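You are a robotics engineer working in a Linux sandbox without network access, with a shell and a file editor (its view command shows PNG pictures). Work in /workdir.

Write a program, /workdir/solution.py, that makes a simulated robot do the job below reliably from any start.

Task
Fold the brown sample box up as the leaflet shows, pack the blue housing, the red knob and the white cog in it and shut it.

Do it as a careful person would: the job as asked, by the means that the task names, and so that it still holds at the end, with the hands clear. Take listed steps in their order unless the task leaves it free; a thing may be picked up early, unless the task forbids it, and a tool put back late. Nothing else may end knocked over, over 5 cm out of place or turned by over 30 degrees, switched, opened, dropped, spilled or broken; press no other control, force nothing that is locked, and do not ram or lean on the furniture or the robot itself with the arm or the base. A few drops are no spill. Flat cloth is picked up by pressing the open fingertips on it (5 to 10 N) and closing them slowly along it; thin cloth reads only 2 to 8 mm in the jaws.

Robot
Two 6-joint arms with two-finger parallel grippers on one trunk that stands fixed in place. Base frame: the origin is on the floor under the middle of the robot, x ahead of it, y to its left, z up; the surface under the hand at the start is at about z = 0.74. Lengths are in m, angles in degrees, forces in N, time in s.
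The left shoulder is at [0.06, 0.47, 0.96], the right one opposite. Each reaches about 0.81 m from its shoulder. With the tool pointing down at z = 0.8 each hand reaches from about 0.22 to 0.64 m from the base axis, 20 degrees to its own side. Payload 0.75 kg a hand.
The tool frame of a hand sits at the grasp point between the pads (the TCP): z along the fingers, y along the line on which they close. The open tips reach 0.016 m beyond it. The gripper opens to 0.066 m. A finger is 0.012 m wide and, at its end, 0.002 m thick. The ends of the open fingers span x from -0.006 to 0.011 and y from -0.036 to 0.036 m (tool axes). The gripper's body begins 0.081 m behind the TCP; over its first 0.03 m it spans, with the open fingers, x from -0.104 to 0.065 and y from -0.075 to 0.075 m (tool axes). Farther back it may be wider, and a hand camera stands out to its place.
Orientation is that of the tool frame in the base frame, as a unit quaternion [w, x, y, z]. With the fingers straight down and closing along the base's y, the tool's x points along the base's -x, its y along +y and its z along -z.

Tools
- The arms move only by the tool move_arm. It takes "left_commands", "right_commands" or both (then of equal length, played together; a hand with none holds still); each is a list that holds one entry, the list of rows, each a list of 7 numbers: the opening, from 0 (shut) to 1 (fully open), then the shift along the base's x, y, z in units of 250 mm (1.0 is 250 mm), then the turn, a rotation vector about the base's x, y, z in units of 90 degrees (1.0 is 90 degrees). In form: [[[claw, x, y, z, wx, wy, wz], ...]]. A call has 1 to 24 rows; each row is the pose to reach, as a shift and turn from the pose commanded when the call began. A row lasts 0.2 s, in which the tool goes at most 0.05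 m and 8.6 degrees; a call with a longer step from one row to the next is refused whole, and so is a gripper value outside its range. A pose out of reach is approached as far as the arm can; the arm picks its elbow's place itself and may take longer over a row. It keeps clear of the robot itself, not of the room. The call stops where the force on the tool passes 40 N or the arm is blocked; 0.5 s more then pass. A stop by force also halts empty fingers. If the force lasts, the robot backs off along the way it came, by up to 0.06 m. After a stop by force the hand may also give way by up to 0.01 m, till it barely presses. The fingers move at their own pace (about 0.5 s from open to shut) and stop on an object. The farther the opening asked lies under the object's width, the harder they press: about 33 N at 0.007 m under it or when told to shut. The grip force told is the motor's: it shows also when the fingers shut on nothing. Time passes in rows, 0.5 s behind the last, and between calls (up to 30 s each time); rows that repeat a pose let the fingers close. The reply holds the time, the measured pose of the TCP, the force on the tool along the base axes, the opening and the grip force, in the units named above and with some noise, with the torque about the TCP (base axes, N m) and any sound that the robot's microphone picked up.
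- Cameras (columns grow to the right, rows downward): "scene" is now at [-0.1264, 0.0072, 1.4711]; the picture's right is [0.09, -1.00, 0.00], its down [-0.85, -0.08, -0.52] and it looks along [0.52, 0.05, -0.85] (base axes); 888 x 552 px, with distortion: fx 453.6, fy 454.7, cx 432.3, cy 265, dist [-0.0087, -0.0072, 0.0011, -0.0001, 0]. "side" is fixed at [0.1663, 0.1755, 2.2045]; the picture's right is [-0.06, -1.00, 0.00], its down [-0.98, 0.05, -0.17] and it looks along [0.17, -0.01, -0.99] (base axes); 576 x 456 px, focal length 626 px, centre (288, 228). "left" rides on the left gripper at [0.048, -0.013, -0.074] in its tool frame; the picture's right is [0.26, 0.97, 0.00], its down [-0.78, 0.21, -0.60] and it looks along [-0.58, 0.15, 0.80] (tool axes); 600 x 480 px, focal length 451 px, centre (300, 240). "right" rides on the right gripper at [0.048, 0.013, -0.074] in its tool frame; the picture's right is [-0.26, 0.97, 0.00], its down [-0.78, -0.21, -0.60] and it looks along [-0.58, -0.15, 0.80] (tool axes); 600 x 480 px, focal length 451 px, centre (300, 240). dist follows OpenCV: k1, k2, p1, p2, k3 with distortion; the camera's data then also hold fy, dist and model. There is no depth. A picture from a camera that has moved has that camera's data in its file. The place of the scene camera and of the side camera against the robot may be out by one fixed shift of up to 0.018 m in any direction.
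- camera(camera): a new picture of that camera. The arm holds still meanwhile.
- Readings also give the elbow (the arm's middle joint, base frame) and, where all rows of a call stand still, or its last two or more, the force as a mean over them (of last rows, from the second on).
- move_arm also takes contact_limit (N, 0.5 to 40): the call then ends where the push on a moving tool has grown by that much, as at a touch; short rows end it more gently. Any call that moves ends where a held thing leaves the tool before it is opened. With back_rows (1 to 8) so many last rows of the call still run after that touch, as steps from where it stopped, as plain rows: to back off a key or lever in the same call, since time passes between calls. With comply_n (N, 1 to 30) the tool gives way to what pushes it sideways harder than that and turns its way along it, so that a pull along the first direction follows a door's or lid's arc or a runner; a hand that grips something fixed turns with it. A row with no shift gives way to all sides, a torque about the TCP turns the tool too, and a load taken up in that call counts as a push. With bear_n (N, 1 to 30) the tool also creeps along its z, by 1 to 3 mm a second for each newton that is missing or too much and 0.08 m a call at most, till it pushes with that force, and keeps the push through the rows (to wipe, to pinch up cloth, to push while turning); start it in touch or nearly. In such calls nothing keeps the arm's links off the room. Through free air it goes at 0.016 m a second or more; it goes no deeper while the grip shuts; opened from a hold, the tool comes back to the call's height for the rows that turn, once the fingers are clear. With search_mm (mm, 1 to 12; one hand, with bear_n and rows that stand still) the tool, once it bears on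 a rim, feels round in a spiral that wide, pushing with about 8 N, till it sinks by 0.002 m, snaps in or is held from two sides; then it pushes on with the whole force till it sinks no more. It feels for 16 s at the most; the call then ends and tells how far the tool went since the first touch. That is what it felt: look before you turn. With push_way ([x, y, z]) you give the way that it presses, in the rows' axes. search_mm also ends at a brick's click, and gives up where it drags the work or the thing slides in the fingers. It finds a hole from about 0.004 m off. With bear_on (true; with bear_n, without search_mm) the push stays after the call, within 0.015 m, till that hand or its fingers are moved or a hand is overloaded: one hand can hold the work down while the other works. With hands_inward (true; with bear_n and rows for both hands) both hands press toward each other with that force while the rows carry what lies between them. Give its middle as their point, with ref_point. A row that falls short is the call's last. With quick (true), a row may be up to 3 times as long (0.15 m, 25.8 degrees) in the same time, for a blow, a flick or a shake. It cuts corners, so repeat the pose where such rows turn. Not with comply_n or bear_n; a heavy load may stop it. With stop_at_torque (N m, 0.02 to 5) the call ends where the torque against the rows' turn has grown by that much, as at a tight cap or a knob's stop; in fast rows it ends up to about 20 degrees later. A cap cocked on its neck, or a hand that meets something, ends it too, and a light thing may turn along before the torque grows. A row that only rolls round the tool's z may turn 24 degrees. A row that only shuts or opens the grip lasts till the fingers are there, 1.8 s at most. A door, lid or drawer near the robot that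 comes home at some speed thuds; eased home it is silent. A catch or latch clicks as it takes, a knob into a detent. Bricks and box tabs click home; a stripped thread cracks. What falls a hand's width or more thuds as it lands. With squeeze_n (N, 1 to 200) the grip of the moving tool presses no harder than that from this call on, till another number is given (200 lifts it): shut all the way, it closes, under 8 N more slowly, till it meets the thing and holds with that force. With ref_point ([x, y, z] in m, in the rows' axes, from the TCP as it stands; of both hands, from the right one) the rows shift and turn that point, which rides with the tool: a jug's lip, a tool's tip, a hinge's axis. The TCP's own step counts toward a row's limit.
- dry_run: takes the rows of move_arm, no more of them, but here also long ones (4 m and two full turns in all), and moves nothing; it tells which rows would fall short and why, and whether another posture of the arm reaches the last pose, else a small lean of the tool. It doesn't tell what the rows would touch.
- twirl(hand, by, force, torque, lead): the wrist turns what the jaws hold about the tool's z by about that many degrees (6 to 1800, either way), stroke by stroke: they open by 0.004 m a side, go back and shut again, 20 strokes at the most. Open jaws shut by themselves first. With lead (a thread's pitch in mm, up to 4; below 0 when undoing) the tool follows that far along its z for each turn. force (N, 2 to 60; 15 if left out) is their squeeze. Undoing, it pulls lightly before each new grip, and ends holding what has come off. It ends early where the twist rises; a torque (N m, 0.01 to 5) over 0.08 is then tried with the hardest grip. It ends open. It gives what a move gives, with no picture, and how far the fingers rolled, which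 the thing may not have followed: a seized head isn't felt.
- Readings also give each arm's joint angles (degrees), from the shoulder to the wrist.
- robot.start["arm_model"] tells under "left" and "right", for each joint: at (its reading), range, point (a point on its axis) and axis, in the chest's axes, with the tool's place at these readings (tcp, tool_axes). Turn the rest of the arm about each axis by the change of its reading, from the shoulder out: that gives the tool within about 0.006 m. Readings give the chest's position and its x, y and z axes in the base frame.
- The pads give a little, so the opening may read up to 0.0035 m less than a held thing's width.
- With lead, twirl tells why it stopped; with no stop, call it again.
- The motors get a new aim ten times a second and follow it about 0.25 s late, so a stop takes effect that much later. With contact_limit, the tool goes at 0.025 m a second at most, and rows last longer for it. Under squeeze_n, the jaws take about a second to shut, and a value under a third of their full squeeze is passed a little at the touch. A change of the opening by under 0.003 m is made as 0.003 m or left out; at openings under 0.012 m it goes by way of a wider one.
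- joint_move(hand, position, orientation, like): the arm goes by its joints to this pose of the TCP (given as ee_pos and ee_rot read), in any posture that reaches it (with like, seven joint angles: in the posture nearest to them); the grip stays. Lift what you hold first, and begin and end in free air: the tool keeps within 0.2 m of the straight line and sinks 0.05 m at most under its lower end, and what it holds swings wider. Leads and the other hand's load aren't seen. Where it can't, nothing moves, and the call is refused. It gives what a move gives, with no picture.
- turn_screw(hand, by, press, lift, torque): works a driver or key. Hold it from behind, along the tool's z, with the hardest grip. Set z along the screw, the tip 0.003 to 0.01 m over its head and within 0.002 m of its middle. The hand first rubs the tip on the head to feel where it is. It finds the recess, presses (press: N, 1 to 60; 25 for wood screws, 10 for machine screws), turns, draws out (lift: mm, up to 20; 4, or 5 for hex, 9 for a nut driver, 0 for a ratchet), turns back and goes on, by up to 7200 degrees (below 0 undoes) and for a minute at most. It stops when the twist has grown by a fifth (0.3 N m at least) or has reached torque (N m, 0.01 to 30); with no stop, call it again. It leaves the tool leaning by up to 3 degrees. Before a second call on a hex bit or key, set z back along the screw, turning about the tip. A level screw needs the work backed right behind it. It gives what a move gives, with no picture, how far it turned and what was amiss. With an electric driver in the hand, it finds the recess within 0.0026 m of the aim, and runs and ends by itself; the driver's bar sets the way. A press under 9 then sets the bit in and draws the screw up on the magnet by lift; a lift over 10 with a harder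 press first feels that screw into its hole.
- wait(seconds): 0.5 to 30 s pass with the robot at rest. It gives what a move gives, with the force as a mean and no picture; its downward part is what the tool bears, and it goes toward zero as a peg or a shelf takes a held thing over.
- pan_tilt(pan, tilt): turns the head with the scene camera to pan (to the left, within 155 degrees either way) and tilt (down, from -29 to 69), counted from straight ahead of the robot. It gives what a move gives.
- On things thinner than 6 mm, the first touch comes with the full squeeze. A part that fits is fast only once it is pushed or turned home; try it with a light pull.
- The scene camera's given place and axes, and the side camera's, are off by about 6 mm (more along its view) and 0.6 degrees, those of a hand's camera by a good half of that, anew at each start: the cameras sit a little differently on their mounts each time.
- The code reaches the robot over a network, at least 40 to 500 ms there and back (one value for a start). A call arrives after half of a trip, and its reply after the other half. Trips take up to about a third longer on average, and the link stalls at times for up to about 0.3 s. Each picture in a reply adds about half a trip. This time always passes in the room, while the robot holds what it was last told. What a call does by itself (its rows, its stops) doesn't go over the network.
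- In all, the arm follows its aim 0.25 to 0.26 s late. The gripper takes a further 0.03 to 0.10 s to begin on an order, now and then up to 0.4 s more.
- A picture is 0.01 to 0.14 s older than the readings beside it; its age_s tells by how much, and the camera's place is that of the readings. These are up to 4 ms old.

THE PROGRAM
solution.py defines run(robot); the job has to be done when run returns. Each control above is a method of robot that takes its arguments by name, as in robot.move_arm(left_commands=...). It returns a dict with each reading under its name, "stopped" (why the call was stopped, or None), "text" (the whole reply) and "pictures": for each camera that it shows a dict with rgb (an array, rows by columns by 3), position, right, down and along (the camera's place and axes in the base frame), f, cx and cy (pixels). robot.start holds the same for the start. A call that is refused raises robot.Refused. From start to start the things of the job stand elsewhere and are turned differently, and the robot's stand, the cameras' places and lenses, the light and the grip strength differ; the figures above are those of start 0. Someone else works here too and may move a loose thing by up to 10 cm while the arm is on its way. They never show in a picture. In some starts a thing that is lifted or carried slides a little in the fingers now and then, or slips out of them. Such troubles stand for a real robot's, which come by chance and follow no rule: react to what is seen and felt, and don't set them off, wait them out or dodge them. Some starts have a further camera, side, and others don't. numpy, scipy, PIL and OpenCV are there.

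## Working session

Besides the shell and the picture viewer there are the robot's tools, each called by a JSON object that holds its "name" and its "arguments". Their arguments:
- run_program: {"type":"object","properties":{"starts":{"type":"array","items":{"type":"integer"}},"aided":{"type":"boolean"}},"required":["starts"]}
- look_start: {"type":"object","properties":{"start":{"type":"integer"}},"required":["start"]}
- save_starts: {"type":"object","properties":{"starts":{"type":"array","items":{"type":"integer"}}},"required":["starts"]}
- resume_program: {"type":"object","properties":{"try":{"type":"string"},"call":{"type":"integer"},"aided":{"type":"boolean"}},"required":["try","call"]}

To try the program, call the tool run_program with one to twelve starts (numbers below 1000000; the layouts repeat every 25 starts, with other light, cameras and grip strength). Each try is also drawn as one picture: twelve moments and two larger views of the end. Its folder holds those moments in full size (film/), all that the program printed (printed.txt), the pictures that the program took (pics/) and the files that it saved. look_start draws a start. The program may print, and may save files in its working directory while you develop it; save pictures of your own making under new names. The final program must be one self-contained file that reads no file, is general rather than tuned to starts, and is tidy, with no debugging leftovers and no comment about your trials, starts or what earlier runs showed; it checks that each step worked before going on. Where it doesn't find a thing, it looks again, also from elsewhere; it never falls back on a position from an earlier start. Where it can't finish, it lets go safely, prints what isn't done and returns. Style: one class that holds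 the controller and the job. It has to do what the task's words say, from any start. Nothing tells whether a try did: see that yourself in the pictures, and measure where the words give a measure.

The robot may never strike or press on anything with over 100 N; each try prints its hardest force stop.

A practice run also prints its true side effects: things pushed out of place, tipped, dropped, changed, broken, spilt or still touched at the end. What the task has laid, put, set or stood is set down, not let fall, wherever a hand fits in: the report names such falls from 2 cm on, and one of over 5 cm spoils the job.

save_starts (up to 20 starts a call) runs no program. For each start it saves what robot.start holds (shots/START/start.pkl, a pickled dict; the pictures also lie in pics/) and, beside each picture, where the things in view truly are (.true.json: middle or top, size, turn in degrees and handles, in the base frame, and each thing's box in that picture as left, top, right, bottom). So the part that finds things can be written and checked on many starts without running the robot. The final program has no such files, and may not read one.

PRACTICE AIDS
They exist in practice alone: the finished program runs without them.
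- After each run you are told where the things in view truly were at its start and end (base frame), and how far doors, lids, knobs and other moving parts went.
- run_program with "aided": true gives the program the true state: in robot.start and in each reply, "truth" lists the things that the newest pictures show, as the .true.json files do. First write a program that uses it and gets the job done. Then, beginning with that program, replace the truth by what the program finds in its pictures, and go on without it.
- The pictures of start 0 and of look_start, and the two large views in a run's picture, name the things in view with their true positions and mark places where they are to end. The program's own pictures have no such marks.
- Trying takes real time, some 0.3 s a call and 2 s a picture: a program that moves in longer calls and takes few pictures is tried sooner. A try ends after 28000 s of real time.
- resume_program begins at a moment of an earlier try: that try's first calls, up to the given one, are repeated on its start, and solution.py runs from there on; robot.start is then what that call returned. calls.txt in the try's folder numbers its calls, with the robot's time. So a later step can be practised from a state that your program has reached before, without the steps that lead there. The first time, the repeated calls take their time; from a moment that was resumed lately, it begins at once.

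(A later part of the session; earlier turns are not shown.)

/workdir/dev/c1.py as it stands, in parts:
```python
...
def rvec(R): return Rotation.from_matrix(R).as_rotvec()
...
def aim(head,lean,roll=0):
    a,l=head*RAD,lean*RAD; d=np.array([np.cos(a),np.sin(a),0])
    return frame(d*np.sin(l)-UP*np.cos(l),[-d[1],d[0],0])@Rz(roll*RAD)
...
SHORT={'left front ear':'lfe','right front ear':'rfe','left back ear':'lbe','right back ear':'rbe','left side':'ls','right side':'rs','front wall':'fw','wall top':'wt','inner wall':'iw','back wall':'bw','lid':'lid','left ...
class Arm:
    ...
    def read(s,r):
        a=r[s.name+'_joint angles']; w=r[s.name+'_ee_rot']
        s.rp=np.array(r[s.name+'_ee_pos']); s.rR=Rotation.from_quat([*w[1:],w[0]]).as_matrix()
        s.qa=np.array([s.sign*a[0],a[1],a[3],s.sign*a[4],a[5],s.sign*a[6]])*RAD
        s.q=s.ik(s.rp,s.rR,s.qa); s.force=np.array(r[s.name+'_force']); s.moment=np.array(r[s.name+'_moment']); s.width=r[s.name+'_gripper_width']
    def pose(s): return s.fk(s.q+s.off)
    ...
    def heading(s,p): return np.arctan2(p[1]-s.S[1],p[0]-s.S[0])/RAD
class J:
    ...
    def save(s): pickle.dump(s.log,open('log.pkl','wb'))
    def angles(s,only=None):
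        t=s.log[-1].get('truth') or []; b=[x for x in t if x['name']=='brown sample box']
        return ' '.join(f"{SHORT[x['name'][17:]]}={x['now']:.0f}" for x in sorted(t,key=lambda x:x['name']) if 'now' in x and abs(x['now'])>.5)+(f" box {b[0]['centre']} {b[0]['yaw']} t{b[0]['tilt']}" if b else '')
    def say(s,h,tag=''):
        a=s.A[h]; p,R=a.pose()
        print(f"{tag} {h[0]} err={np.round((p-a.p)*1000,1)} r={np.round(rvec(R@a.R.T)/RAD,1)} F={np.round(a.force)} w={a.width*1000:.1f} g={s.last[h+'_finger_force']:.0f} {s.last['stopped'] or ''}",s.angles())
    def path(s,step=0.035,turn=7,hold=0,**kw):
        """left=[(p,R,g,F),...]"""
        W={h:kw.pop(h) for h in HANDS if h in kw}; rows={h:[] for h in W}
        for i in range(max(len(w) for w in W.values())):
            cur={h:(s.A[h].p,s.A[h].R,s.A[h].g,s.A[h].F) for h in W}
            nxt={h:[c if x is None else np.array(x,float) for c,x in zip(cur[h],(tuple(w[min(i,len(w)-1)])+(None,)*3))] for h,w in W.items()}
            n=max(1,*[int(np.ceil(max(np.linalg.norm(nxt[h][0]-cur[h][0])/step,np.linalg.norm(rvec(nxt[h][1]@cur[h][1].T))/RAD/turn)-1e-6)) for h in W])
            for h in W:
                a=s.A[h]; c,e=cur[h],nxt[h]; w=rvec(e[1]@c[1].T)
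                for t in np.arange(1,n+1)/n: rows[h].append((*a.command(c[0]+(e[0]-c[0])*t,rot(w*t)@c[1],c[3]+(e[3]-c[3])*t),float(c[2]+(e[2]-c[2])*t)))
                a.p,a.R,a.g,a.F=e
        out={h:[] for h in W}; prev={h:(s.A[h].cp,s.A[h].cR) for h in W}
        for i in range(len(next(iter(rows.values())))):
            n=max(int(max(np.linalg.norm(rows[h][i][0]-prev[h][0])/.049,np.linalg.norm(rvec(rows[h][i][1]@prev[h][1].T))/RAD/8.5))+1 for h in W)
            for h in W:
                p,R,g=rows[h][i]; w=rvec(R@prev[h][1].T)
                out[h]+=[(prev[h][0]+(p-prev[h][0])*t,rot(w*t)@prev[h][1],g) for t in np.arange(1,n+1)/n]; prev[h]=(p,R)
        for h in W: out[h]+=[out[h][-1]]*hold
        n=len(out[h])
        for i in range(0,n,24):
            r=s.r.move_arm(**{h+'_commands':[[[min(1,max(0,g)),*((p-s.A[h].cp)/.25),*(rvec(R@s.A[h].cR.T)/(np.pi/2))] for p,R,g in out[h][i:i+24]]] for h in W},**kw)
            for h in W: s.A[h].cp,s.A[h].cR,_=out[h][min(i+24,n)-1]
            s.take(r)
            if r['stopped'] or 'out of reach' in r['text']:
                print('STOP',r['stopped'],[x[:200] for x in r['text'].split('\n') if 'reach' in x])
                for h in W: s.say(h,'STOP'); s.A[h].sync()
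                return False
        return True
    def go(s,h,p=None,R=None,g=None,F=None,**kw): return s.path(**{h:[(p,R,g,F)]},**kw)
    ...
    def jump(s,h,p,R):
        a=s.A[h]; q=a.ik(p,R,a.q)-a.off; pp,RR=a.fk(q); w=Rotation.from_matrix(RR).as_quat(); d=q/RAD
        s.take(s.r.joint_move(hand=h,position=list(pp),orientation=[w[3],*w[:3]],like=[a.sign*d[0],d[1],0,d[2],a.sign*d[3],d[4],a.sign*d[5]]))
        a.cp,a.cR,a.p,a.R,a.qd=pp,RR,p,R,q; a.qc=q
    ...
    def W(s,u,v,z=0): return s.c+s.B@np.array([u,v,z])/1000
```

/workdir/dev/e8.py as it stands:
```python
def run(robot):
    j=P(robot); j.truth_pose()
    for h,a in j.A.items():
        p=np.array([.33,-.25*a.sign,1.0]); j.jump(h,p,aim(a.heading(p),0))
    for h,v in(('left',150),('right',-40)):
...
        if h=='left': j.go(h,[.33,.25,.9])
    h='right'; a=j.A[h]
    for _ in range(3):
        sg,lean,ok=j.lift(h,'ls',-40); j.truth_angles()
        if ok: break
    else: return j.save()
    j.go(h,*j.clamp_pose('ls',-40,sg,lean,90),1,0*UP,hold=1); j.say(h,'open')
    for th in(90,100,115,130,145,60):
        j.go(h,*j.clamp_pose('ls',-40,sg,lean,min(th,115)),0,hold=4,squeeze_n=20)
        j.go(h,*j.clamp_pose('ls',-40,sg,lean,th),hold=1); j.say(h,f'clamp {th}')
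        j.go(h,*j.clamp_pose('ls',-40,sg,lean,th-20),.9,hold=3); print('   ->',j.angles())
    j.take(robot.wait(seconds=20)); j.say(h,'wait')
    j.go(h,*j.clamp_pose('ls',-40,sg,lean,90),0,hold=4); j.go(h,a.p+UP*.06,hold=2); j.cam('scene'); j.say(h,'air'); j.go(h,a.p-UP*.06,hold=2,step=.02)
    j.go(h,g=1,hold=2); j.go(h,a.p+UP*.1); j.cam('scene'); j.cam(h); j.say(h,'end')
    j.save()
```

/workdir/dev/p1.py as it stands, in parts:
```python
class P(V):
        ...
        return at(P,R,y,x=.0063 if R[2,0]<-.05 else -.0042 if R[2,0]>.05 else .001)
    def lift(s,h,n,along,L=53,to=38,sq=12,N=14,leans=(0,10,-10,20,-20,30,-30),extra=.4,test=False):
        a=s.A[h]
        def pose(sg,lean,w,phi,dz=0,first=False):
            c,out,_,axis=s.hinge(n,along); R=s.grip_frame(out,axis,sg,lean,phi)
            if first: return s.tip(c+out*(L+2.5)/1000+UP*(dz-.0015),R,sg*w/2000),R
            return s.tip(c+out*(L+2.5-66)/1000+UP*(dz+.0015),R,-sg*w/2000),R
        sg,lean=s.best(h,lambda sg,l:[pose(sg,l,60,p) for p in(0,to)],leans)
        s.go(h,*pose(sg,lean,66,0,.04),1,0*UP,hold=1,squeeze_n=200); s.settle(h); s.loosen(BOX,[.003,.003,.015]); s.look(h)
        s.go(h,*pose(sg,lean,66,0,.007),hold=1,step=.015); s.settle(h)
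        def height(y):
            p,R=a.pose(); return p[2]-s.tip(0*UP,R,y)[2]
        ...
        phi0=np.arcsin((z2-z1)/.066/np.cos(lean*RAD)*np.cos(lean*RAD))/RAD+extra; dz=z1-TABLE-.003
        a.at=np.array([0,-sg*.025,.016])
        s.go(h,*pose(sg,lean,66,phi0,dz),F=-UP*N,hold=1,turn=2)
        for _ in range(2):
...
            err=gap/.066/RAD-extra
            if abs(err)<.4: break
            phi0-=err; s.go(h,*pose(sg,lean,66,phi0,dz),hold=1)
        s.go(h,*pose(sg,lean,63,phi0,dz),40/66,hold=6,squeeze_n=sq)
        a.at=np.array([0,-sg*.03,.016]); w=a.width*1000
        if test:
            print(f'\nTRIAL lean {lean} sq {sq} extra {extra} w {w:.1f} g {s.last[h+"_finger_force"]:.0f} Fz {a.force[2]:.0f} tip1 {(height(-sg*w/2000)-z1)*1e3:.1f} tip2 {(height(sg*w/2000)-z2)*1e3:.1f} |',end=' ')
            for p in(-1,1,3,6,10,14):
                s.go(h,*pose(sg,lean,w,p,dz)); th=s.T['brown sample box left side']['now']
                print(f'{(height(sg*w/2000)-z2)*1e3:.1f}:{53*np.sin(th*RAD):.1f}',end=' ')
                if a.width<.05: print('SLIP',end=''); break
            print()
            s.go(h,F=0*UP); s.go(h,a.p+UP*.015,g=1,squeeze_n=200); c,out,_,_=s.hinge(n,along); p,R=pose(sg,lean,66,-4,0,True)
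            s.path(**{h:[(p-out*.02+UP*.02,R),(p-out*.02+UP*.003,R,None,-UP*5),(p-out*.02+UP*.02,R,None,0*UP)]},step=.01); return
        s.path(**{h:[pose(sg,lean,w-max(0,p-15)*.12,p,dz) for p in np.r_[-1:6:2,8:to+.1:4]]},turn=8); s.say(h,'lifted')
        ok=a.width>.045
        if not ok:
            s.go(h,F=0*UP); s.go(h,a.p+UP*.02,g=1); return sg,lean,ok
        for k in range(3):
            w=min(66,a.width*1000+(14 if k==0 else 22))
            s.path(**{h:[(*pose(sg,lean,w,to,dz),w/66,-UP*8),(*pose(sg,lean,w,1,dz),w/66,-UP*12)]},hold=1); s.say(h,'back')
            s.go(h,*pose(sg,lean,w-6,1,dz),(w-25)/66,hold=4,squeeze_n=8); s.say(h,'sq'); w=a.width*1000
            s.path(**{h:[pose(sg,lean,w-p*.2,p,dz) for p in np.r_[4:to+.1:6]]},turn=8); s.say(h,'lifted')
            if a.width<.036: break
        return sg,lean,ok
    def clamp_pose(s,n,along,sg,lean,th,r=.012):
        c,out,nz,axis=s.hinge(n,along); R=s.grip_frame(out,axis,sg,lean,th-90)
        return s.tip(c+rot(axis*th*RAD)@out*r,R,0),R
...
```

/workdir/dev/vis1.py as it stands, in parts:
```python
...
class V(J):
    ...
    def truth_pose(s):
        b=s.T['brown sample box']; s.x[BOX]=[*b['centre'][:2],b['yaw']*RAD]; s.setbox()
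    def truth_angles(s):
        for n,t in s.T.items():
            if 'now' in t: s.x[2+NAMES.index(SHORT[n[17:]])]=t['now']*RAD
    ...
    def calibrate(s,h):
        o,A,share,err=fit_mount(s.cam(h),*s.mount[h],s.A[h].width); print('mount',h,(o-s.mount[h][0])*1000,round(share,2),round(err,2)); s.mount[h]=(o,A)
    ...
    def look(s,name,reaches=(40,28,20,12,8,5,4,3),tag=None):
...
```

{"name": "run_program", "arguments": {"starts": [4], "aided": true}}

```text
start 4: the program ran to its end; ended at 203 s after 159 calls; force stops 0; side effects: none; picture: runs/020_start4/film.png
truly, at the start (base frame, m): brown sample box middle [0.435, -0.02, 0.741], turned -2.0 degrees; blue housing middle [0.62, 0.39, 0.75], turned 100.0 degrees; brown sample box inside top [0.435, -0.019, 0.743], turned -2.0 degrees; red knob middle [0.516, -0.27, 0.75], turned -91.0 degrees; white cog middle [0.295, -0.218, 0.75], turned -129.0 degrees; brown sample box left back ear middle [0.321, 0.091, 0.741], turned to 0.0 degrees (shut 90.0, open 0.0); brown sample box left lid wing middle [0.335, 0.198, 0.741], turned to 0.0 degrees (shut 90.0, open 0.0); brown sample box back wall middle [0.438, 0.088, 0.741], turned to -0.0 degrees (shut 90.0, open 0.0); brown sample box left side middle [0.317, -0.016, 0.741], turned to 0.0 degrees (shut 90.0, open 0.0); brown sample box lid middle [0.442, 0.191, 0.741], turned to 0.0 degrees (shut 90.0, open 0.0); brown sample box left front ear middle [0.313, -0.124, 0.741], turned to -0.0 degrees (shut 90.0, open 0.0); brown sample box front wall middle [0.431, -0.129, 0.741], turned to -0.0 degrees (shut 90.0, open 0.0); brown sample box wall top middle [0.43, -0.158, 0.741], turned to -0.0 degrees (shut 90.0, open 0.0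); brown sample box inner wall middle [0.429, -0.188, 0.741], turned to -0.0 degrees (shut 90.0, open 0.0); brown sample box lid flap middle [0.446, 0.289, 0.741], turned to 0.0 degrees (shut 90.0, open 0.0); brown sample box right back ear middle [0.556, 0.083, 0.741], turned to 0.0 degrees (shut 90.0, open 0.0)
truly, at the end (base frame, m): brown sample box middle [0.456, -0.014, 0.742], turned -2.0 degrees; blue housing middle [0.62, 0.39, 0.75], turned 100.0 degrees; brown sample box inside top [0.456, -0.013, 0.743], turned -2.0 degrees; red knob middle [0.516, -0.27, 0.75], turned -91.0 degrees; white cog middle [0.295, -0.218, 0.75], turned -129.0 degrees; brown sample box left side middle [0.339, -0.011, 0.746], turned to 9.0 degrees (shut 90.0, open 0.0); brown sample box left front ear middle [0.336, -0.119, 0.746], turned to 0.0 degrees (shut 90.0, open 0.0); brown sample box front wall middle [0.453, -0.123, 0.742], turned to 0.0 degrees (shut 90.0, open 0.0); brown sample box wall top middle [0.453, -0.152, 0.742], turned to -0.0 degrees (shut 90.0, open 0.0); brown sample box inner wall middle [0.452, -0.182, 0.742], turned to 0.0 degrees (shut 90.0, open 0.0); brown sample box left back ear middle [0.342, 0.096, 0.746], turned to 0.0 degrees (shut 90.0, open 0.0); brown sample box back wall middle [0.459, 0.094, 0.742], turned to -0.0 degrees (shut 90.0, open 0.0); brown sample box right side middle [0.574, -0.018, 0.742], turned to 0.0 degrees (shut 90.0, open 0.0); brown sample box right front ear middle [0.571, -0.125, 0.742], turned to 0.0 degrees (shut 90.0, open 0.0); brown sample box left lid wing middle [0.355, 0.203, 0.742], turned to 0.4 degrees (shut 90.0, open 0.0); brown sample box right back ear middle [0.577, 0.09, 0.742], turned to 0.0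 degrees (shut 90.0, open 0.0)
truly, parts that move: brown sample box left back ear turns from 90 (shut) to 0 (open) degrees: 0 at the start, 0 to 0 on the way, 0 at the end; brown sample box left lid wing turns from 90 (shut) to 0 (open) degrees: 0 at the start, 0 to 0.4 on the way, 0.4 at the end; brown sample box back wall turns from 90 (shut) to 0 (open) degrees: -0 at the start, -0 to -0 on the way, -0 at the end; brown sample box left side turns from 90 (shut) to 0 (open) degrees: 0 at the start, 0 to 28.1 on the way, 9 at the end; brown sample box lid turns from 90 (shut) to 0 (open) degrees: 0 at the start, 0 to 0 on the way, 0 at the end; brown sample box left front ear turns from 90 (shut) to 0 (open) degrees: -0 at the start, -0 to -0 on the way, 0 at the end; brown sample box front wall turns from 90 (shut) to 0 (open) degrees: -0 at the start, -0 to -0 on the way, 0 at the end; brown sample box wall top turns from 90 (shut) to 0 (open) degrees: -0 at the start, -0 to -0 on the way, -0 at the end
mount right [ 1.32  3.14 -0.57] 0.97 0.26
z 2.0 -1.0 gap 0.14 
TRIAL lean 0 sq 8 extra 0 w 61.7 g 5 Fz 22 tip1 -0.1 tip2 0.2 | 2.3:2.0 4.6:4.2 6.3:6.1 10.1:10.0 13.9:14.0 17.9:18.3 
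z 1.8 -1.8 gap 0.20 
TRIAL lean 0 sq 14 extra 0 w 61.7 g 12 Fz 20 tip1 -0.3 tip2 0.5 | 2.2:5.8 4.5:8.4 6.7:10.7 9.7:13.8 13.6:17.9 17.5:22.0 
z 2.1 -0.3 gap -0.04 
TRIAL lean 20 sq 8 extra 0 w 63.5 g 9 Fz 24 tip1 0.1 tip2 0.2 | 1.2:5.9 3.2:8.2 4.9:10.4 8.8:14.1 12.9:18.4 16.9:22.5 
z 2.5 0.5 gap 0.45 
TRIAL lean 20 sq 14 extra 0 w 60.5 g 13 Fz 24 tip1 0.2 tip2 0.6 | 1.4:6.6 3.6:8.7 5.3:10.9 8.5:14.2 12.2:17.5 15.1:20.1 
z -0.1 -2.8 gap -0.45 
TRIAL lean 0 sq 10 extra -0.6 w 62.5 g 8 Fz 23 tip1 0.0 tip2 -0.3 | 1.4:7.8 3.7:10.0 5.8:12.3 8.5:15.1 12.7:19.4 17.0:23.6 
z 2.2 -0.1 gap 0.07 z 2.2 -0.1 gap -0.95 
TRIAL lean 20 sq 10 extra -0.6 w 58.5 g 10 Fz 29 tip1 0.2 tip2 -0.4 | 1.6:8.7 3.9:11.1 5.6:13.0 8.8:16.3 12.8:20.2 16.2:24.0 
z -0.7 -3.4 gap 0.98 
TRIAL lean 0 sq 10 extra 0.6 w 60.1 g 10 Fz 26 tip1 -0.2 tip2 1.1 | 1.9:8.1 3.7:10.1 6.0:12.4 9.4:15.8 13.2:19.5 17.6:23.9 
z 2.1 -0.4 gap 1.22 z 2.1 -0.4 gap 0.85 
TRIAL lean 20 sq 10 extra 0.6 w 62.5 g 9 Fz 26 tip1 0.3 tip2 0.8 | 1.9:8.8 4.2:11.2 5.9:13.2 9.6:17.0 13.6:21.0 17.7:25.0
```

```bash
cd /workdir && python3 - <<'EOF'
s=open('dev/p1.py').read()
i=s.index("        if test:"); k=s.index("        s.path(**{h:[pose(sg,lean,w-max(0,p-15)")
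s=s[:i]+s[k:]
s=s.replace("extra=.4,test=False","extra=0").replace("sq=12,N=14","sq=9,N=12")
s=s.replace("""            s.path(**{h:[(*pose(sg,lean,w,to,dz),w/66,-UP*8),(*pose(sg,lean,w,1,dz),w/66,-UP*12)]},hold=1); s.say(h,'back')
""","""            s.path(**{h:[(None,None,None,-UP*4),(*pose(sg,lean,w,to,dz),),(None,None,w/66),(None,),(None,),(*pose(sg,lean,w,1,dz),),(None,None,None,-UP*10)]},hold=1); s.say(h,'back')
""")
open('dev/p1.py','w').write(s)
s=open('dev/e8.py').read()
s=s.replace("(90,100,115,130,145,60)","(90,100,115,130,145)").replace("(('left',150),('right',-40))","(('right',-40),)")
s=s.replace("j.go(h,*j.clamp_pose('ls',-40,sg,lean,th-20),.9,hold=3)","j.go(h,g=1,hold=3); j.go(h,*j.clamp_pose('ls',-40,sg,lean,th-25))")
open('dev/e8.py','w').write(s)
s=open('dev/c1.py').read()
s=s.replace("""(f" box {b[0]['centre']} {b[0]['yaw']} t{b[0]['tilt']}" if b else '')""","""(f" @{b[0]['centre'][0]*1e3:.0f},{b[0]['centre'][1]*1e3:.0f},{b[0]['yaw']:.0f}"+(f" t{b[0]['tilt']}" if b[0]['tilt'] else '') if b else '')""")
s=s.replace("""print(f"{tag} {h[0]} err={np.round((p-a.p)*1000,1)} r={np.round(rvec(R@a.R.T)/RAD,1)} F={np.round(a.force)} w={a.width*1000:.1f} g={s.last[h+'_finger_force']:.0f} {s.last['stopped'] or ''}",s.angles())""","""f=lambda v:','.join(f'{x:.0f}' for x in v+.01)
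        print(f"{tag} {h[0]} e{f((p-a.p)*1000)} r{np.linalg.norm(rvec(R@a.R.T))/RAD:.1f} F{f(a.force)} w{a.width*1000:.0f} g{s.last[h+'_finger_force']:.0f}",s.angles())""")
s=s.replace("print('STOP',r['stopped'],","print('STOP',(r['stopped'] or '')[:90],")
open('dev/c1.py','w').write(s)
EOF
cat dev/c1.py dev/vis1.py dev/p1.py dev/e8.py > solution.py
```

```text
(no output)
```

{"name": "run_program", "arguments": {"starts": [4], "aided": true}}

```text
start 4: the program ran to its end; ended at 65 s after 45 calls; force stops 0; side effects: none; picture: runs/021_start4/film.png
truly, at the start (base frame, m): brown sample box middle [0.435, -0.02, 0.741], turned -2.0 degrees; blue housing middle [0.62, 0.39, 0.75], turned 100.0 degrees; brown sample box inside top [0.435, -0.019, 0.743], turned -2.0 degrees; red knob middle [0.516, -0.27, 0.75], turned -91.0 degrees; white cog middle [0.295, -0.218, 0.75], turned -129.0 degrees; brown sample box left back ear middle [0.321, 0.091, 0.741], turned to 0.0 degrees (shut 90.0, open 0.0); brown sample box left lid wing middle [0.335, 0.198, 0.741], turned to 0.0 degrees (shut 90.0, open 0.0); brown sample box back wall middle [0.438, 0.088, 0.741], turned to -0.0 degrees (shut 90.0, open 0.0); brown sample box left side middle [0.317, -0.016, 0.741], turned to 0.0 degrees (shut 90.0, open 0.0); brown sample box lid middle [0.442, 0.191, 0.741], turned to 0.0 degrees (shut 90.0, open 0.0); brown sample box left front ear middle [0.313, -0.124, 0.741], turned to -0.0 degrees (shut 90.0, open 0.0); brown sample box front wall middle [0.431, -0.129, 0.741], turned to -0.0 degrees (shut 90.0, open 0.0); brown sample box wall top middle [0.43, -0.158, 0.741], turned to -0.0 degrees (shut 90.0, open 0.0); brown sample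 box inner wall middle [0.429, -0.188, 0.741], turned to -0.0 degrees (shut 90.0, open 0.0); brown sample box lid flap middle [0.446, 0.289, 0.741], turned to 0.0 degrees (shut 90.0, open 0.0); brown sample box right back ear middle [0.556, 0.083, 0.741], turned to 0.0 degrees (shut 90.0, open 0.0)
truly, at the end (base frame, m): brown sample box middle [0.437, -0.019, 0.742], turned -2.0 degrees; blue housing middle [0.62, 0.39, 0.75], turned 100.0 degrees; brown sample box inside top [0.437, -0.017, 0.743], turned -2.0 degrees; red knob middle [0.516, -0.27, 0.75], turned -91.0 degrees; white cog middle [0.295, -0.218, 0.75], turned -129.0 degrees; brown sample box left side middle [0.319, -0.015, 0.743], turned to 3.0 degrees (shut 90.0, open 0.0); brown sample box left front ear middle [0.315, -0.122, 0.743], turned to 0.0 degrees (shut 90.0, open 0.0); brown sample box front wall middle [0.433, -0.127, 0.742], turned to 0.0 degrees (shut 90.0, open 0.0); brown sample box wall top middle [0.432, -0.157, 0.742], turned to -0.0 degrees (shut 90.0, open 0.0); brown sample box left back ear middle [0.323, 0.093, 0.743], turned to 0.0 degrees (shut 90.0, open 0.0); brown sample box inner wall middle [0.431, -0.186, 0.742], turned to -0.0 degrees (shut 90.0, open 0.0); brown sample box back wall middle [0.441, 0.09, 0.742], turned to -0.0 degrees (shut 90.0, open 0.0); brown sample box right side middle [0.555, -0.023, 0.742], turned to 0.0 degrees (shut 90.0, open 0.0); brown sample box right front ear middle [0.551, -0.13, 0.742], turned to 0.0 degrees (shut 90.0, open 0.0); brown sample box left lid wing middle [0.337, 0.2, 0.742], turned to 0.0 degrees (shut 90.0, open 0.0); brown sample box right back ear middle [0.559, 0.085, 0.742], turned to 0.0 degrees (shut 90.0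, open 0.0)
truly, parts that move: brown sample box left back ear turns from 90 (shut) to 0 (open) degrees: 0 at the start, 0 to 0 on the way, 0 at the end; brown sample box left lid wing turns from 90 (shut) to 0 (open) degrees: 0 at the start, 0 to 0 on the way, 0 at the end; brown sample box back wall turns from 90 (shut) to 0 (open) degrees: -0 at the start, -0 to -0 on the way, -0 at the end; brown sample box left side turns from 90 (shut) to 0 (open) degrees: 0 at the start, 0 to 3 on the way, 3 at the end; brown sample box lid turns from 90 (shut) to 0 (open) degrees: 0 at the start, 0 to 0 on the way, -0 at the end; brown sample box left front ear turns from 90 (shut) to 0 (open) degrees: -0 at the start, -0 to -0 on the way, 0 at the end; brown sample box front wall turns from 90 (shut) to 0 (open) degrees: -0 at the start, -0 to -0 on the way, 0 at the end; brown sample box wall top turns from 90 (shut) to 0 (open) degrees: -0 at the start, -0 to -0 on the way, -0 at the end
mount right [ 1.32  3.14 -0.57] 0.97 0.25
z 2.5 0.1 gap 0.57 z 2.5 0.1 gap 0.06 lifted r e3,-4,-6 r1.2 F-3,-3,10 w40 g0  @435,-20,-2
z 2.9 0.5 gap 0.24 lifted r e6,-5,-7 r1.5 F-4,-5,10 w39 g0  @435,-20,-2
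z 3.0 0.5 gap 0.42 lifted r e3,-5,-5 r0.9 F-2,-3,11 w41 g0 ls=3 @436,-19,-2
```

```bash
cd /workdir && python3 - <<'EOF'
s=open('dev/p1.py').read()
s=s.replace("extra=0):","extra=0,test=None):")
s=s.replace("""        s.path(**{h:[pose(sg,lean,w-max(0,p-15)""","""        if test:
            name=[k for k in s.T if SHORT.get(k[17:])==n][0]
            print(f'TRIAL {n} sg {sg} lean {lean} sq {sq} w {w:.1f} g {s.last[h+"_finger_force"]:.0f} Fz {a.force[2]:.0f} tip1 {(height(-sg*w/2000)-z1)*1e3:.1f} tip2 {(height(sg*w/2000)-z2)*1e3:.1f} |',end=' ')
            for ps in test:
                s.path(**{h:[pose(sg,lean,w,p,dz) for p in ps]}); th=s.T[name]['now']
                print(f'{(height(sg*w/2000)-z2)*1e3:.1f}:{L*np.sin(th*RAD):.1f}',end=' ')
                if a.width*1000<w-5: print('SLIP',end=''); break
            print()
            s.go(h,F=0*UP); s.go(h,a.p+UP*.015,g=1,squeeze_n=200); s.go(h,a.p+UP*.05); s.truth_angles(); return
        s.path(**{h:[pose(sg,lean,w-max(0,p-15)""")
s=s.replace("40/66,hold=6","(L-12)/66,hold=6")
open('dev/p1.py','w').write(s)
EOF
cat > dev/e10.py <<'EOF'
def run(robot):
    j=P(robot); j.truth_pose()
    for h,a in j.A.items():
        p=np.array([.33,-.25*a.sign,1.0]); j.jump(h,p,aim(a.heading(p),0))
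    slow=[[-2],[-1],[0],[1],[3],[6],[10]]; fast=[[-1,1,3,5,8,12]]
    h='right'; a=j.A[h]; p=j.W(-20,-40,110); j.go(h,p,aim(a.heading(p),10),hold=1); j.calibrate(h); j.look(h)
    j.lift(h,'ls',-50,leans=(20,),test=slow)
    j.lift(h,'iw',0,L=49.4,leans=(0,),test=fast)
    j.lift(h,'rfe',115,L=58.8,leans=(-20,),test=slow)
    j.go(h,[.35,-.3,.95])
    h='left'; a=j.A[h]; p=j.W(-20,160,110); j.go(h,p,aim(a.heading(p),10),hold=1); j.calibrate(h); j.look(h)
    j.lift(h,'fl',0,L=43.5,leans=(0,),test=fast)
    j.lift(h,'lw',225,L=45,leans=(10,),test=slow)
    j.lift(h,'rw',225,L=45,leans=(20,),test=slow)
    j.save()
EOF
cat dev/c1.py dev/vis1.py dev/p1.py dev/e10.py > solution.py
```

```text
(no output)
```

{"name": "run_program", "arguments": {"starts": [4], "aided": true}}

```text
start 4: the program ran to its end; ended at 146 s after 113 calls; force stops 0; side effects: none; picture: runs/022_start4/film.png
truly, at the start (base frame, m): brown sample box middle [0.435, -0.02, 0.741], turned -2.0 degrees; blue housing middle [0.62, 0.39, 0.75], turned 100.0 degrees; brown sample box inside top [0.435, -0.019, 0.743], turned -2.0 degrees; red knob middle [0.516, -0.27, 0.75], turned -91.0 degrees; white cog middle [0.295, -0.218, 0.75], turned -129.0 degrees; brown sample box left back ear middle [0.321, 0.091, 0.741], turned to 0.0 degrees (shut 90.0, open 0.0); brown sample box left lid wing middle [0.335, 0.198, 0.741], turned to 0.0 degrees (shut 90.0, open 0.0); brown sample box back wall middle [0.438, 0.088, 0.741], turned to -0.0 degrees (shut 90.0, open 0.0); brown sample box left side middle [0.317, -0.016, 0.741], turned to 0.0 degrees (shut 90.0, open 0.0); brown sample box lid middle [0.442, 0.191, 0.741], turned to 0.0 degrees (shut 90.0, open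 0.0); brown sample box left front ear middle [0.313, -0.124, 0.741], turned to -0.0 degrees (shut 90.0, open 0.0); brown sample box front wall middle [0.431, -0.129, 0.741], turned to -0.0 degrees (shut 90.0, open 0.0); brown sample box wall top middle [0.43, -0.158, 0.741], turned to -0.0 degrees (shut 90.0, open 0.0); brown sample box inner wall middle [0.429, -0.188, 0.741], turned to -0.0 degrees (shut 90.0, open 0.0); brown sample box lid flap middle [0.446, 0.289, 0.741], turned to 0.0 degrees (shut 90.0, open 0.0); brown sample box right back ear middle [0.556, 0.083, 0.741], turned to 0.0 degrees (shut 90.0, open 0.0)
truly, at the end (base frame, m): brown sample box middle [0.429, -0.021, 0.742], turned 1.0 degrees; blue housing middle [0.62, 0.39, 0.75], turned 100.0 degrees; brown sample box inside top [0.428, -0.019, 0.743], turned 1.0 degrees; red knob middle [0.516, -0.27, 0.75], turned -91.0 degrees; white cog middle [0.295, -0.218, 0.75], turned -129.0 degrees; brown sample box right lid wing middle [0.532, 0.196, 0.742], turned to 1.0 degrees (shut 90.0, open 0.0); brown sample box right back ear middle [0.545, 0.089, 0.742], turned to 0.0 degrees (shut 90.0, open 0.0); brown sample box lid middle [0.425, 0.191, 0.741], turned to -0.0 degrees (shut 90.0, open 0.0); brown sample box lid flap middle [0.423, 0.289, 0.743], turned to 3.4 degrees (shut 90.0, open 0.0); brown sample box back wall middle [0.427, 0.088, 0.741], turned to 0.0 degrees (shut 90.0, open 0.0); brown sample box right side middle [0.547, -0.018, 0.742], turned to 0.0 degrees (shut 90.0, open 0.0); brown sample box left lid wing middle [0.317, 0.192, 0.742], turned to 0.1 degrees (shut 90.0, open 0.0); brown sample box inner wall middle [0.431, -0.188, 0.742], turned to 0.2 degrees (shut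 90.0, open 0.0); brown sample box wall top middle [0.431, -0.159, 0.742], turned to 0.5 degrees (shut 90.0, open 0.0); brown sample box left back ear middle [0.309, 0.085, 0.742], turned to 0.0 degrees (shut 90.0, open 0.0); brown sample box left front ear middle [0.312, -0.13, 0.742], turned to 0.0 degrees (shut 90.0, open 0.0)
truly, parts that move: brown sample box left back ear turns from 90 (shut) to 0 (open) degrees: 0 at the start, 0 to 0 on the way, 0 at the end; brown sample box left lid wing turns from 90 (shut) to 0 (open) degrees: 0 at the start, 0 to 11.7 on the way, 0.1 at the end; brown sample box back wall turns from 90 (shut) to 0 (open) degrees: -0 at the start, -0 to 0.1 on the way, 0 at the end; brown sample box left side turns from 90 (shut) to 0 (open) degrees: 0 at the start, 0 to 14.4 on the way, 0 at the end; brown sample box lid turns from 90 (shut) to 0 (open) degrees: 0 at the start, -0.1 to 0 on the way, -0 at the end; brown sample box left front ear turns from 90 (shut) to 0 (open) degrees: -0 at the start, -0 to -0 on the way, 0 at the end; brown sample box front wall turns from 90 (shut) to 0 (open) degrees: -0 at the start, -0 to -0 on the way, -0 at the end; brown sample box wall top turns from 90 (shut) to 0 (open) degrees: -0 at the start, -0.1 to 8.4 on the way, 0.5 at the end
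mount right [ 1.32  3.14 -0.57] 0.97 0.25
z 2.4 -0.0 gap 0.42 TRIAL ls sg 1 lean 20 sq 9 w 61.9 g 9 Fz 25 tip1 -0.0 tip2 0.4 | 0.4:0.1 1.5:1.2 2.6:2.5 3.6:3.5 5.9:5.6 8.7:8.8 13.3:13.2 
z -0.2 -2.5 gap 0.37 TRIAL iw sg -1 lean 0 sq 9 w 60.5 g 9 Fz 21 tip1 -0.1 tip2 0.3 | 15.4:6.8 
z 1.9 0.1 gap 0.75 z 1.9 0.1 gap -0.08 TRIAL rfe sg -1 lean -20 sq 9 w 59.9 g 7 Fz 15 tip1 -0.4 tip2 -0.4 | -0.1:0.4 0.7:1.3 1.9:2.4 3.0:3.4 5.3:5.4 8.6:8.6 12.9:12.7 
mount left [-5.72  1.85  8.84] 0.91 0.14
z 0.6 -1.1 gap 0.39 TRIAL fl sg 1 lean 0 sq 9 w 59.8 g 9 Fz 21 tip1 -0.2 tip2 0.3 | 14.4:13.6 
z 3.9 1.1 gap -0.11 TRIAL lw sg -1 lean 10 sq 9 w 61.4 g 7 Fz 17 tip1 0.0 tip2 0.2 | 0.7:0.7 1.8:1.8 2.7:2.6 4.0:3.8 6.3:6.1 9.4:9.1 12.8:0.1 SLIP
z 3.8 1.7 gap 0.08 TRIAL rw sg 1 lean 20 sq 9 w 48.8 g 4 Fz 2 tip1 1.0 tip2 2.1 | 1.7:0.5 SLIP
```

```bash
cd /workdir && sed -i "s/j.lift(h,'ls',-40)/j.lift(h,'ls',-60,leans=(0,),sq=11)/; s/clamp_pose('ls',-40,sg,lean/clamp_pose('ls',-60,sg,20/g" dev/e8.py && cat dev/e8.py && sed -n '/def lift/,/def clamp_pose/p' dev/p1.py && cat dev/c1.py dev/vis1.py dev/p1.py dev/e8.py > solution.py
```

```text
def run(robot):
    j=P(robot); j.truth_pose()
    for h,a in j.A.items():
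        p=np.array([.33,-.25*a.sign,1.0]); j.jump(h,p,aim(a.heading(p),0))
    for h,v in(('right',-40),):
        a=j.A[h]; p=j.W(-20,v,110); j.go(h,p,aim(a.heading(p),10),hold=1); j.calibrate(h); j.look(h)
        if h=='left': j.go(h,[.33,.25,.9])
    h='right'; a=j.A[h]
    for _ in range(3):
        sg,lean,ok=j.lift(h,'ls',-60,leans=(0,),sq=11); j.truth_angles()
        if ok: break
    else: return j.save()
    j.go(h,*j.clamp_pose('ls',-60,sg,20,90),1,0*UP,hold=1); j.say(h,'open')
    for th in(90,100,115,130,145):
        j.go(h,*j.clamp_pose('ls',-60,sg,20,min(th,115)),0,hold=4,squeeze_n=20)
        j.go(h,*j.clamp_pose('ls',-60,sg,20,th),hold=1); j.say(h,f'clamp {th}')
        j.go(h,g=1,hold=3); j.go(h,*j.clamp_pose('ls',-60,sg,20,th-25)); print('   ->',j.angles())
    j.take(robot.wait(seconds=20)); j.say(h,'wait')
    j.go(h,*j.clamp_pose('ls',-60,sg,20,90),0,hold=4); j.go(h,a.p+UP*.06,hold=2); j.cam('scene'); j.say(h,'air'); j.go(h,a.p-UP*.06,hold=2,step=.02)
    j.go(h,g=1,hold=2); j.go(h,a.p+UP*.1); j.cam('scene'); j.cam(h); j.say(h,'end')
    j.save()
    def lift(s,h,n,along,L=53,to=38,sq=9,N=12,leans=(0,10,-10,20,-20,30,-30),extra=0,test=None):
        a=s.A[h]
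        def pose(sg,lean,w,phi,dz=0,first=False):
            c,out,_,axis=s.hinge(n,along); R=s.grip_frame(out,axis,sg,lean,phi)
            if first: return s.tip(c+out*(L+2.5)/1000+UP*(dz-.0015),R,sg*w/2000),R
            return s.tip(c+out*(L+2.5-66)/1000+UP*(dz+.0015),R,-sg*w/2000),R
        sg,lean=s.best(h,lambda sg,l:[pose(sg,l,60,p) for p in(0,to)],leans)
        s.go(h,*pose(sg,lean,66,0,.04),1,0*UP,hold=1,squeeze_n=200); s.settle(h); s.loosen(BOX,[.003,.003,.015]); s.look(h)
        s.go(h,*pose(sg,lean,66,0,.007),hold=1,step=.015); s.settle(h)
        def height(y):
            p,R=a.pose(); return p[2]-s.tip(0*UP,R,y)[2]
        a.at=np.array([0,-sg*.033,.016])
        s.path(**{h:[pose(sg,lean,66,0),(None,None,None,-UP*N*.7)]},hold=1,step=.005); z1=height(-sg*.033)
        a.at=np.array([0,sg*.033,.016])
        s.go(h,*pose(sg,lean,66,-6,z1-TABLE-.003,True),hold=1,turn=3); z2=height(sg*.033)
        phi0=np.arcsin((z2-z1)/.066/np.cos(lean*RAD)*np.cos(lean*RAD))/RAD+extra; dz=z1-TABLE-.003
        a.at=np.array([0,-sg*.025,.016])
        s.go(h,*pose(sg,lean,66,phi0,dz),F=-UP*N,hold=1,turn=2)
        for _ in range(2):
            gap=height(sg*.033)-z2-(height(-sg*.033)-z1); print(f'z {(z1-TABLE)*1e3:.1f} {(z2-TABLE)*1e3:.1f} gap {gap*1e3:.2f}',end=' ')
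            err=gap/.066/RAD-extra
            if abs(err)<.4: break
            phi0-=err; s.go(h,*pose(sg,lean,66,phi0,dz),hold=1)
        s.go(h,*pose(sg,lean,63,phi0,dz),(L-12)/66,hold=6,squeeze_n=sq)
        a.at=np.array([0,-sg*.03,.016]); w=a.width*1000
        if test:
            name=[k for k in s.T if SHORT.get(k[17:])==n][0]
            print(f'TRIAL {n} sg {sg} lean {lean} sq {sq} w {w:.1f} g {s.last[h+"_finger_force"]:.0f} Fz {a.force[2]:.0f} tip1 {(height(-sg*w/2000)-z1)*1e3:.1f} tip2 {(height(sg*w/2000)-z2)*1e3:.1f} |',end=' ')
            for ps in test:
                s.path(**{h:[pose(sg,lean,w,p,dz) for p in ps]}); th=s.T[name]['now']
                print(f'{(height(sg*w/2000)-z2)*1e3:.1f}:{L*np.sin(th*RAD):.1f}',end=' ')
                if a.width*1000<w-5: print('SLIP',end=''); break
            print()
            s.go(h,F=0*UP); s.go(h,a.p+UP*.015,g=1,squeeze_n=200); s.go(h,a.p+UP*.05); s.truth_angles(); return
        s.path(**{h:[pose(sg,lean,w-max(0,p-15)*.12,p,dz) for p in np.r_[-1:6:2,8:to+.1:4]]},turn=8); s.say(h,'lifted')
        ok=a.width>.045
        if not ok:
            s.go(h,F=0*UP); s.go(h,a.p+UP*.02,g=1); return sg,lean,ok
        for k in range(3):
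            w=min(66,a.width*1000+(14 if k==0 else 22))
            s.path(**{h:[(None,None,None,-UP*4),(*pose(sg,lean,w,to,dz),),(None,None,w/66),(None,),(None,),(*pose(sg,lean,w,1,dz),),(None,None,None,-UP*10)]},hold=1); s.say(h,'back')
            s.go(h,*pose(sg,lean,w-6,1,dz),(w-25)/66,hold=4,squeeze_n=8); s.say(h,'sq'); w=a.width*1000
            s.path(**{h:[pose(sg,lean,w-p*.2,p,dz) for p in np.r_[4:to+.1:6]]},turn=8); s.say(h,'lifted')
            if a.width<.036: break
        return sg,lean,ok
    def clamp_pose(s,n,along,sg,lean,th,r=.012):
```

{"name": "run_program", "arguments": {"starts": [4], "aided": true}}

```text
start 4: the program ran to its end; ended at 116 s after 54 calls; force stops 0; side effects: none; picture: runs/023_start4/film.png
truly, at the start (base frame, m): brown sample box middle [0.435, -0.02, 0.741], turned -2.0 degrees; blue housing middle [0.62, 0.39, 0.75], turned 100.0 degrees; brown sample box inside top [0.435, -0.019, 0.743], turned -2.0 degrees; red knob middle [0.516, -0.27, 0.75], turned -91.0 degrees; white cog middle [0.295, -0.218, 0.75], turned -129.0 degrees; brown sample box left back ear middle [0.321, 0.091, 0.741], turned to 0.0 degrees (shut 90.0, open 0.0); brown sample box left lid wing middle [0.335, 0.198, 0.741], turned to 0.0 degrees (shut 90.0, open 0.0); brown sample box back wall middle [0.438, 0.088, 0.741], turned to -0.0 degrees (shut 90.0, open 0.0); brown sample box left side middle [0.317, -0.016, 0.741], turned to 0.0 degrees (shut 90.0, open 0.0); brown sample box lid middle [0.442, 0.191, 0.741], turned to 0.0 degrees (shut 90.0, open 0.0); brown sample box left front ear middle [0.313, -0.124, 0.741], turned to -0.0 degrees (shut 90.0, open 0.0); brown sample box front wall middle [0.431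, -0.129, 0.741], turned to -0.0 degrees (shut 90.0, open 0.0); brown sample box wall top middle [0.43, -0.158, 0.741], turned to -0.0 degrees (shut 90.0, open 0.0); brown sample box inner wall middle [0.429, -0.188, 0.741], turned to -0.0 degrees (shut 90.0, open 0.0); brown sample box lid flap middle [0.446, 0.289, 0.741], turned to 0.0 degrees (shut 90.0, open 0.0); brown sample box right back ear middle [0.556, 0.083, 0.741], turned to 0.0 degrees (shut 90.0, open 0.0)
truly, at the end (base frame, m): brown sample box middle [0.468, -0.019, 0.742], turned -6.0 degrees; blue housing middle [0.62, 0.39, 0.75], turned 100.0 degrees; brown sample box inside top [0.469, -0.017, 0.743], turned -6.0 degrees; red knob middle [0.516, -0.27, 0.75], turned -91.0 degrees; white cog middle [0.295, -0.218, 0.75], turned -129.0 degrees; brown sample box left front ear middle [0.341, -0.114, 0.747], turned to 0.2 degrees (shut 90.0, open 0.0); brown sample box left side middle [0.351, -0.007, 0.747], turned to 11.7 degrees (shut 90.0, open 0.0); brown sample box front wall middle [0.457, -0.127, 0.742], turned to 0.0 degrees (shut 90.0, open 0.0); brown sample box wall top middle [0.454, -0.156, 0.742], turned to 0.1 degrees (shut 90.0, open 0.0); brown sample box inner wall middle [0.451, -0.186, 0.742], turned to 0.0 degrees (shut 90.0, open 0.0); brown sample box left back ear middle [0.362, 0.1, 0.747], turned to 0.0 degrees (shut 90.0, open 0.0); brown sample box back wall middle [0.479, 0.089, 0.742], turned to -0.0 degrees (shut 90.0, open 0.0); brown sample box left lid wing middle [0.383, 0.205, 0.742], turned to 0.4 degrees (shut 90.0, open 0.0); brown sample box right front ear middle [0.575, -0.138, 0.742], turned to 0.0 degrees (shut 90.0, open 0.0); brown sample box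 right side middle [0.586, -0.031, 0.742], turned to 0.1 degrees (shut 90.0, open 0.0); brown sample box lid middle [0.49, 0.191, 0.741], turned to 0.0 degrees (shut 90.0, open 0.0)
truly, parts that move: brown sample box left back ear turns from 90 (shut) to 0 (open) degrees: 0 at the start, 0 to 0 on the way, 0 at the end; brown sample box left lid wing turns from 90 (shut) to 0 (open) degrees: 0 at the start, 0 to 0.4 on the way, 0.4 at the end; brown sample box back wall turns from 90 (shut) to 0 (open) degrees: -0 at the start, -0 to -0 on the way, -0 at the end; brown sample box left side turns from 90 (shut) to 0 (open) degrees: 0 at the start, 0 to 63.9 on the way, 11.7 at the end; brown sample box lid turns from 90 (shut) to 0 (open) degrees: 0 at the start, 0 to 0 on the way, 0 at the end; brown sample box left front ear turns from 90 (shut) to 0 (open) degrees: -0 at the start, -0 to 0.2 on the way, 0.2 at the end; brown sample box front wall turns from 90 (shut) to 0 (open) degrees: -0 at the start, -0 to 0.4 on the way, 0 at the end; brown sample box wall top turns from 90 (shut) to 0 (open) degrees: -0 at the start, -0 to 0.1 on the way, 0.1 at the end
mount right [ 1.32  3.14 -0.57] 0.97 0.26
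z 2.0 -1.1 gap -0.24 lifted r e-2,-2,-5 r0.7 F-7,-8,14 w49 g0 ls=15 @435,-20,-2
back r e-5,3,-0 r1.2 F7,13,2 w62 g0 ls=15 @435,-20,-2
sq r e-5,2,-0 r0.7 F-7,-9,19 w54 g8 ls=16 @435,-20,-2
lifted r e-9,1,-0 r1.1 F-14,-12,18 w50 g6 ls=52 @435,-20,-2
back r e-6,4,-0 r0.9 F6,11,3 w66 g0 ls=23 @436,-20,-2
sq r e-2,3,-0 r0.4 F-0,1,16 w49 g8 ls=23 @436,-20,-2
lifted r e-9,2,-0 r0.9 F-12,-12,18 w47 g5 ls=58 @436,-20,-2
back r e-4,0,-0 r0.5 F7,11,1 w66 g0 ls=27 @437,-20,-2
sq r e0,-1,-1 r0.4 F-2,-3,17 w50 g9 ls=27 @437,-20,-2
lifted r e-7,-1,-1 r1.0 F-11,-13,18 w45 g6 ls=64 @437,-20,-2
open r e-2,-0,-1 r0.4 F6,9,-6 w66 g0 ls=27 @448,-17,0
clamp 90 r e-1,4,8 r1.9 F-0,0,3 w17 g18 ls=39 @467,-14,0
   -> ls=30 @467,-14,0
clamp 100 r e2,2,5 r1.5 F-6,-8,12 w24 g19 ls=43 @469,-16,-2
   -> ls=30 @470,-17,-3
clamp 115 r e1,-0,7 r0.6 F-9,-11,16 w34 g18 ls=43 @471,-16,-3
   -> ls=30 @471,-16,-4
clamp 130 r e1,2,13 r1.0 F-12,-15,21 w33 g17 ls=48 @473,-18,-5
   -> ls=22 @473,-17,-5
clamp 145 r e-0,4,6 r2.2 F-16,-12,15 w0 g0 ls=22 @471,-18,-5
   -> ls=11 @472,-18,-5
wait r e-3,6,5 r1.0 F8,9,-1 w65 g0 ls=11 @472,-18,-5
air r e-2,-2,-1 r0.5 F1,0,-8 w0 g0 ls=12 @471,-18,-5
end r e-2,2,1 r0.4 F1,1,-6 w66 g0 ls=12 @468,-19,-6
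```

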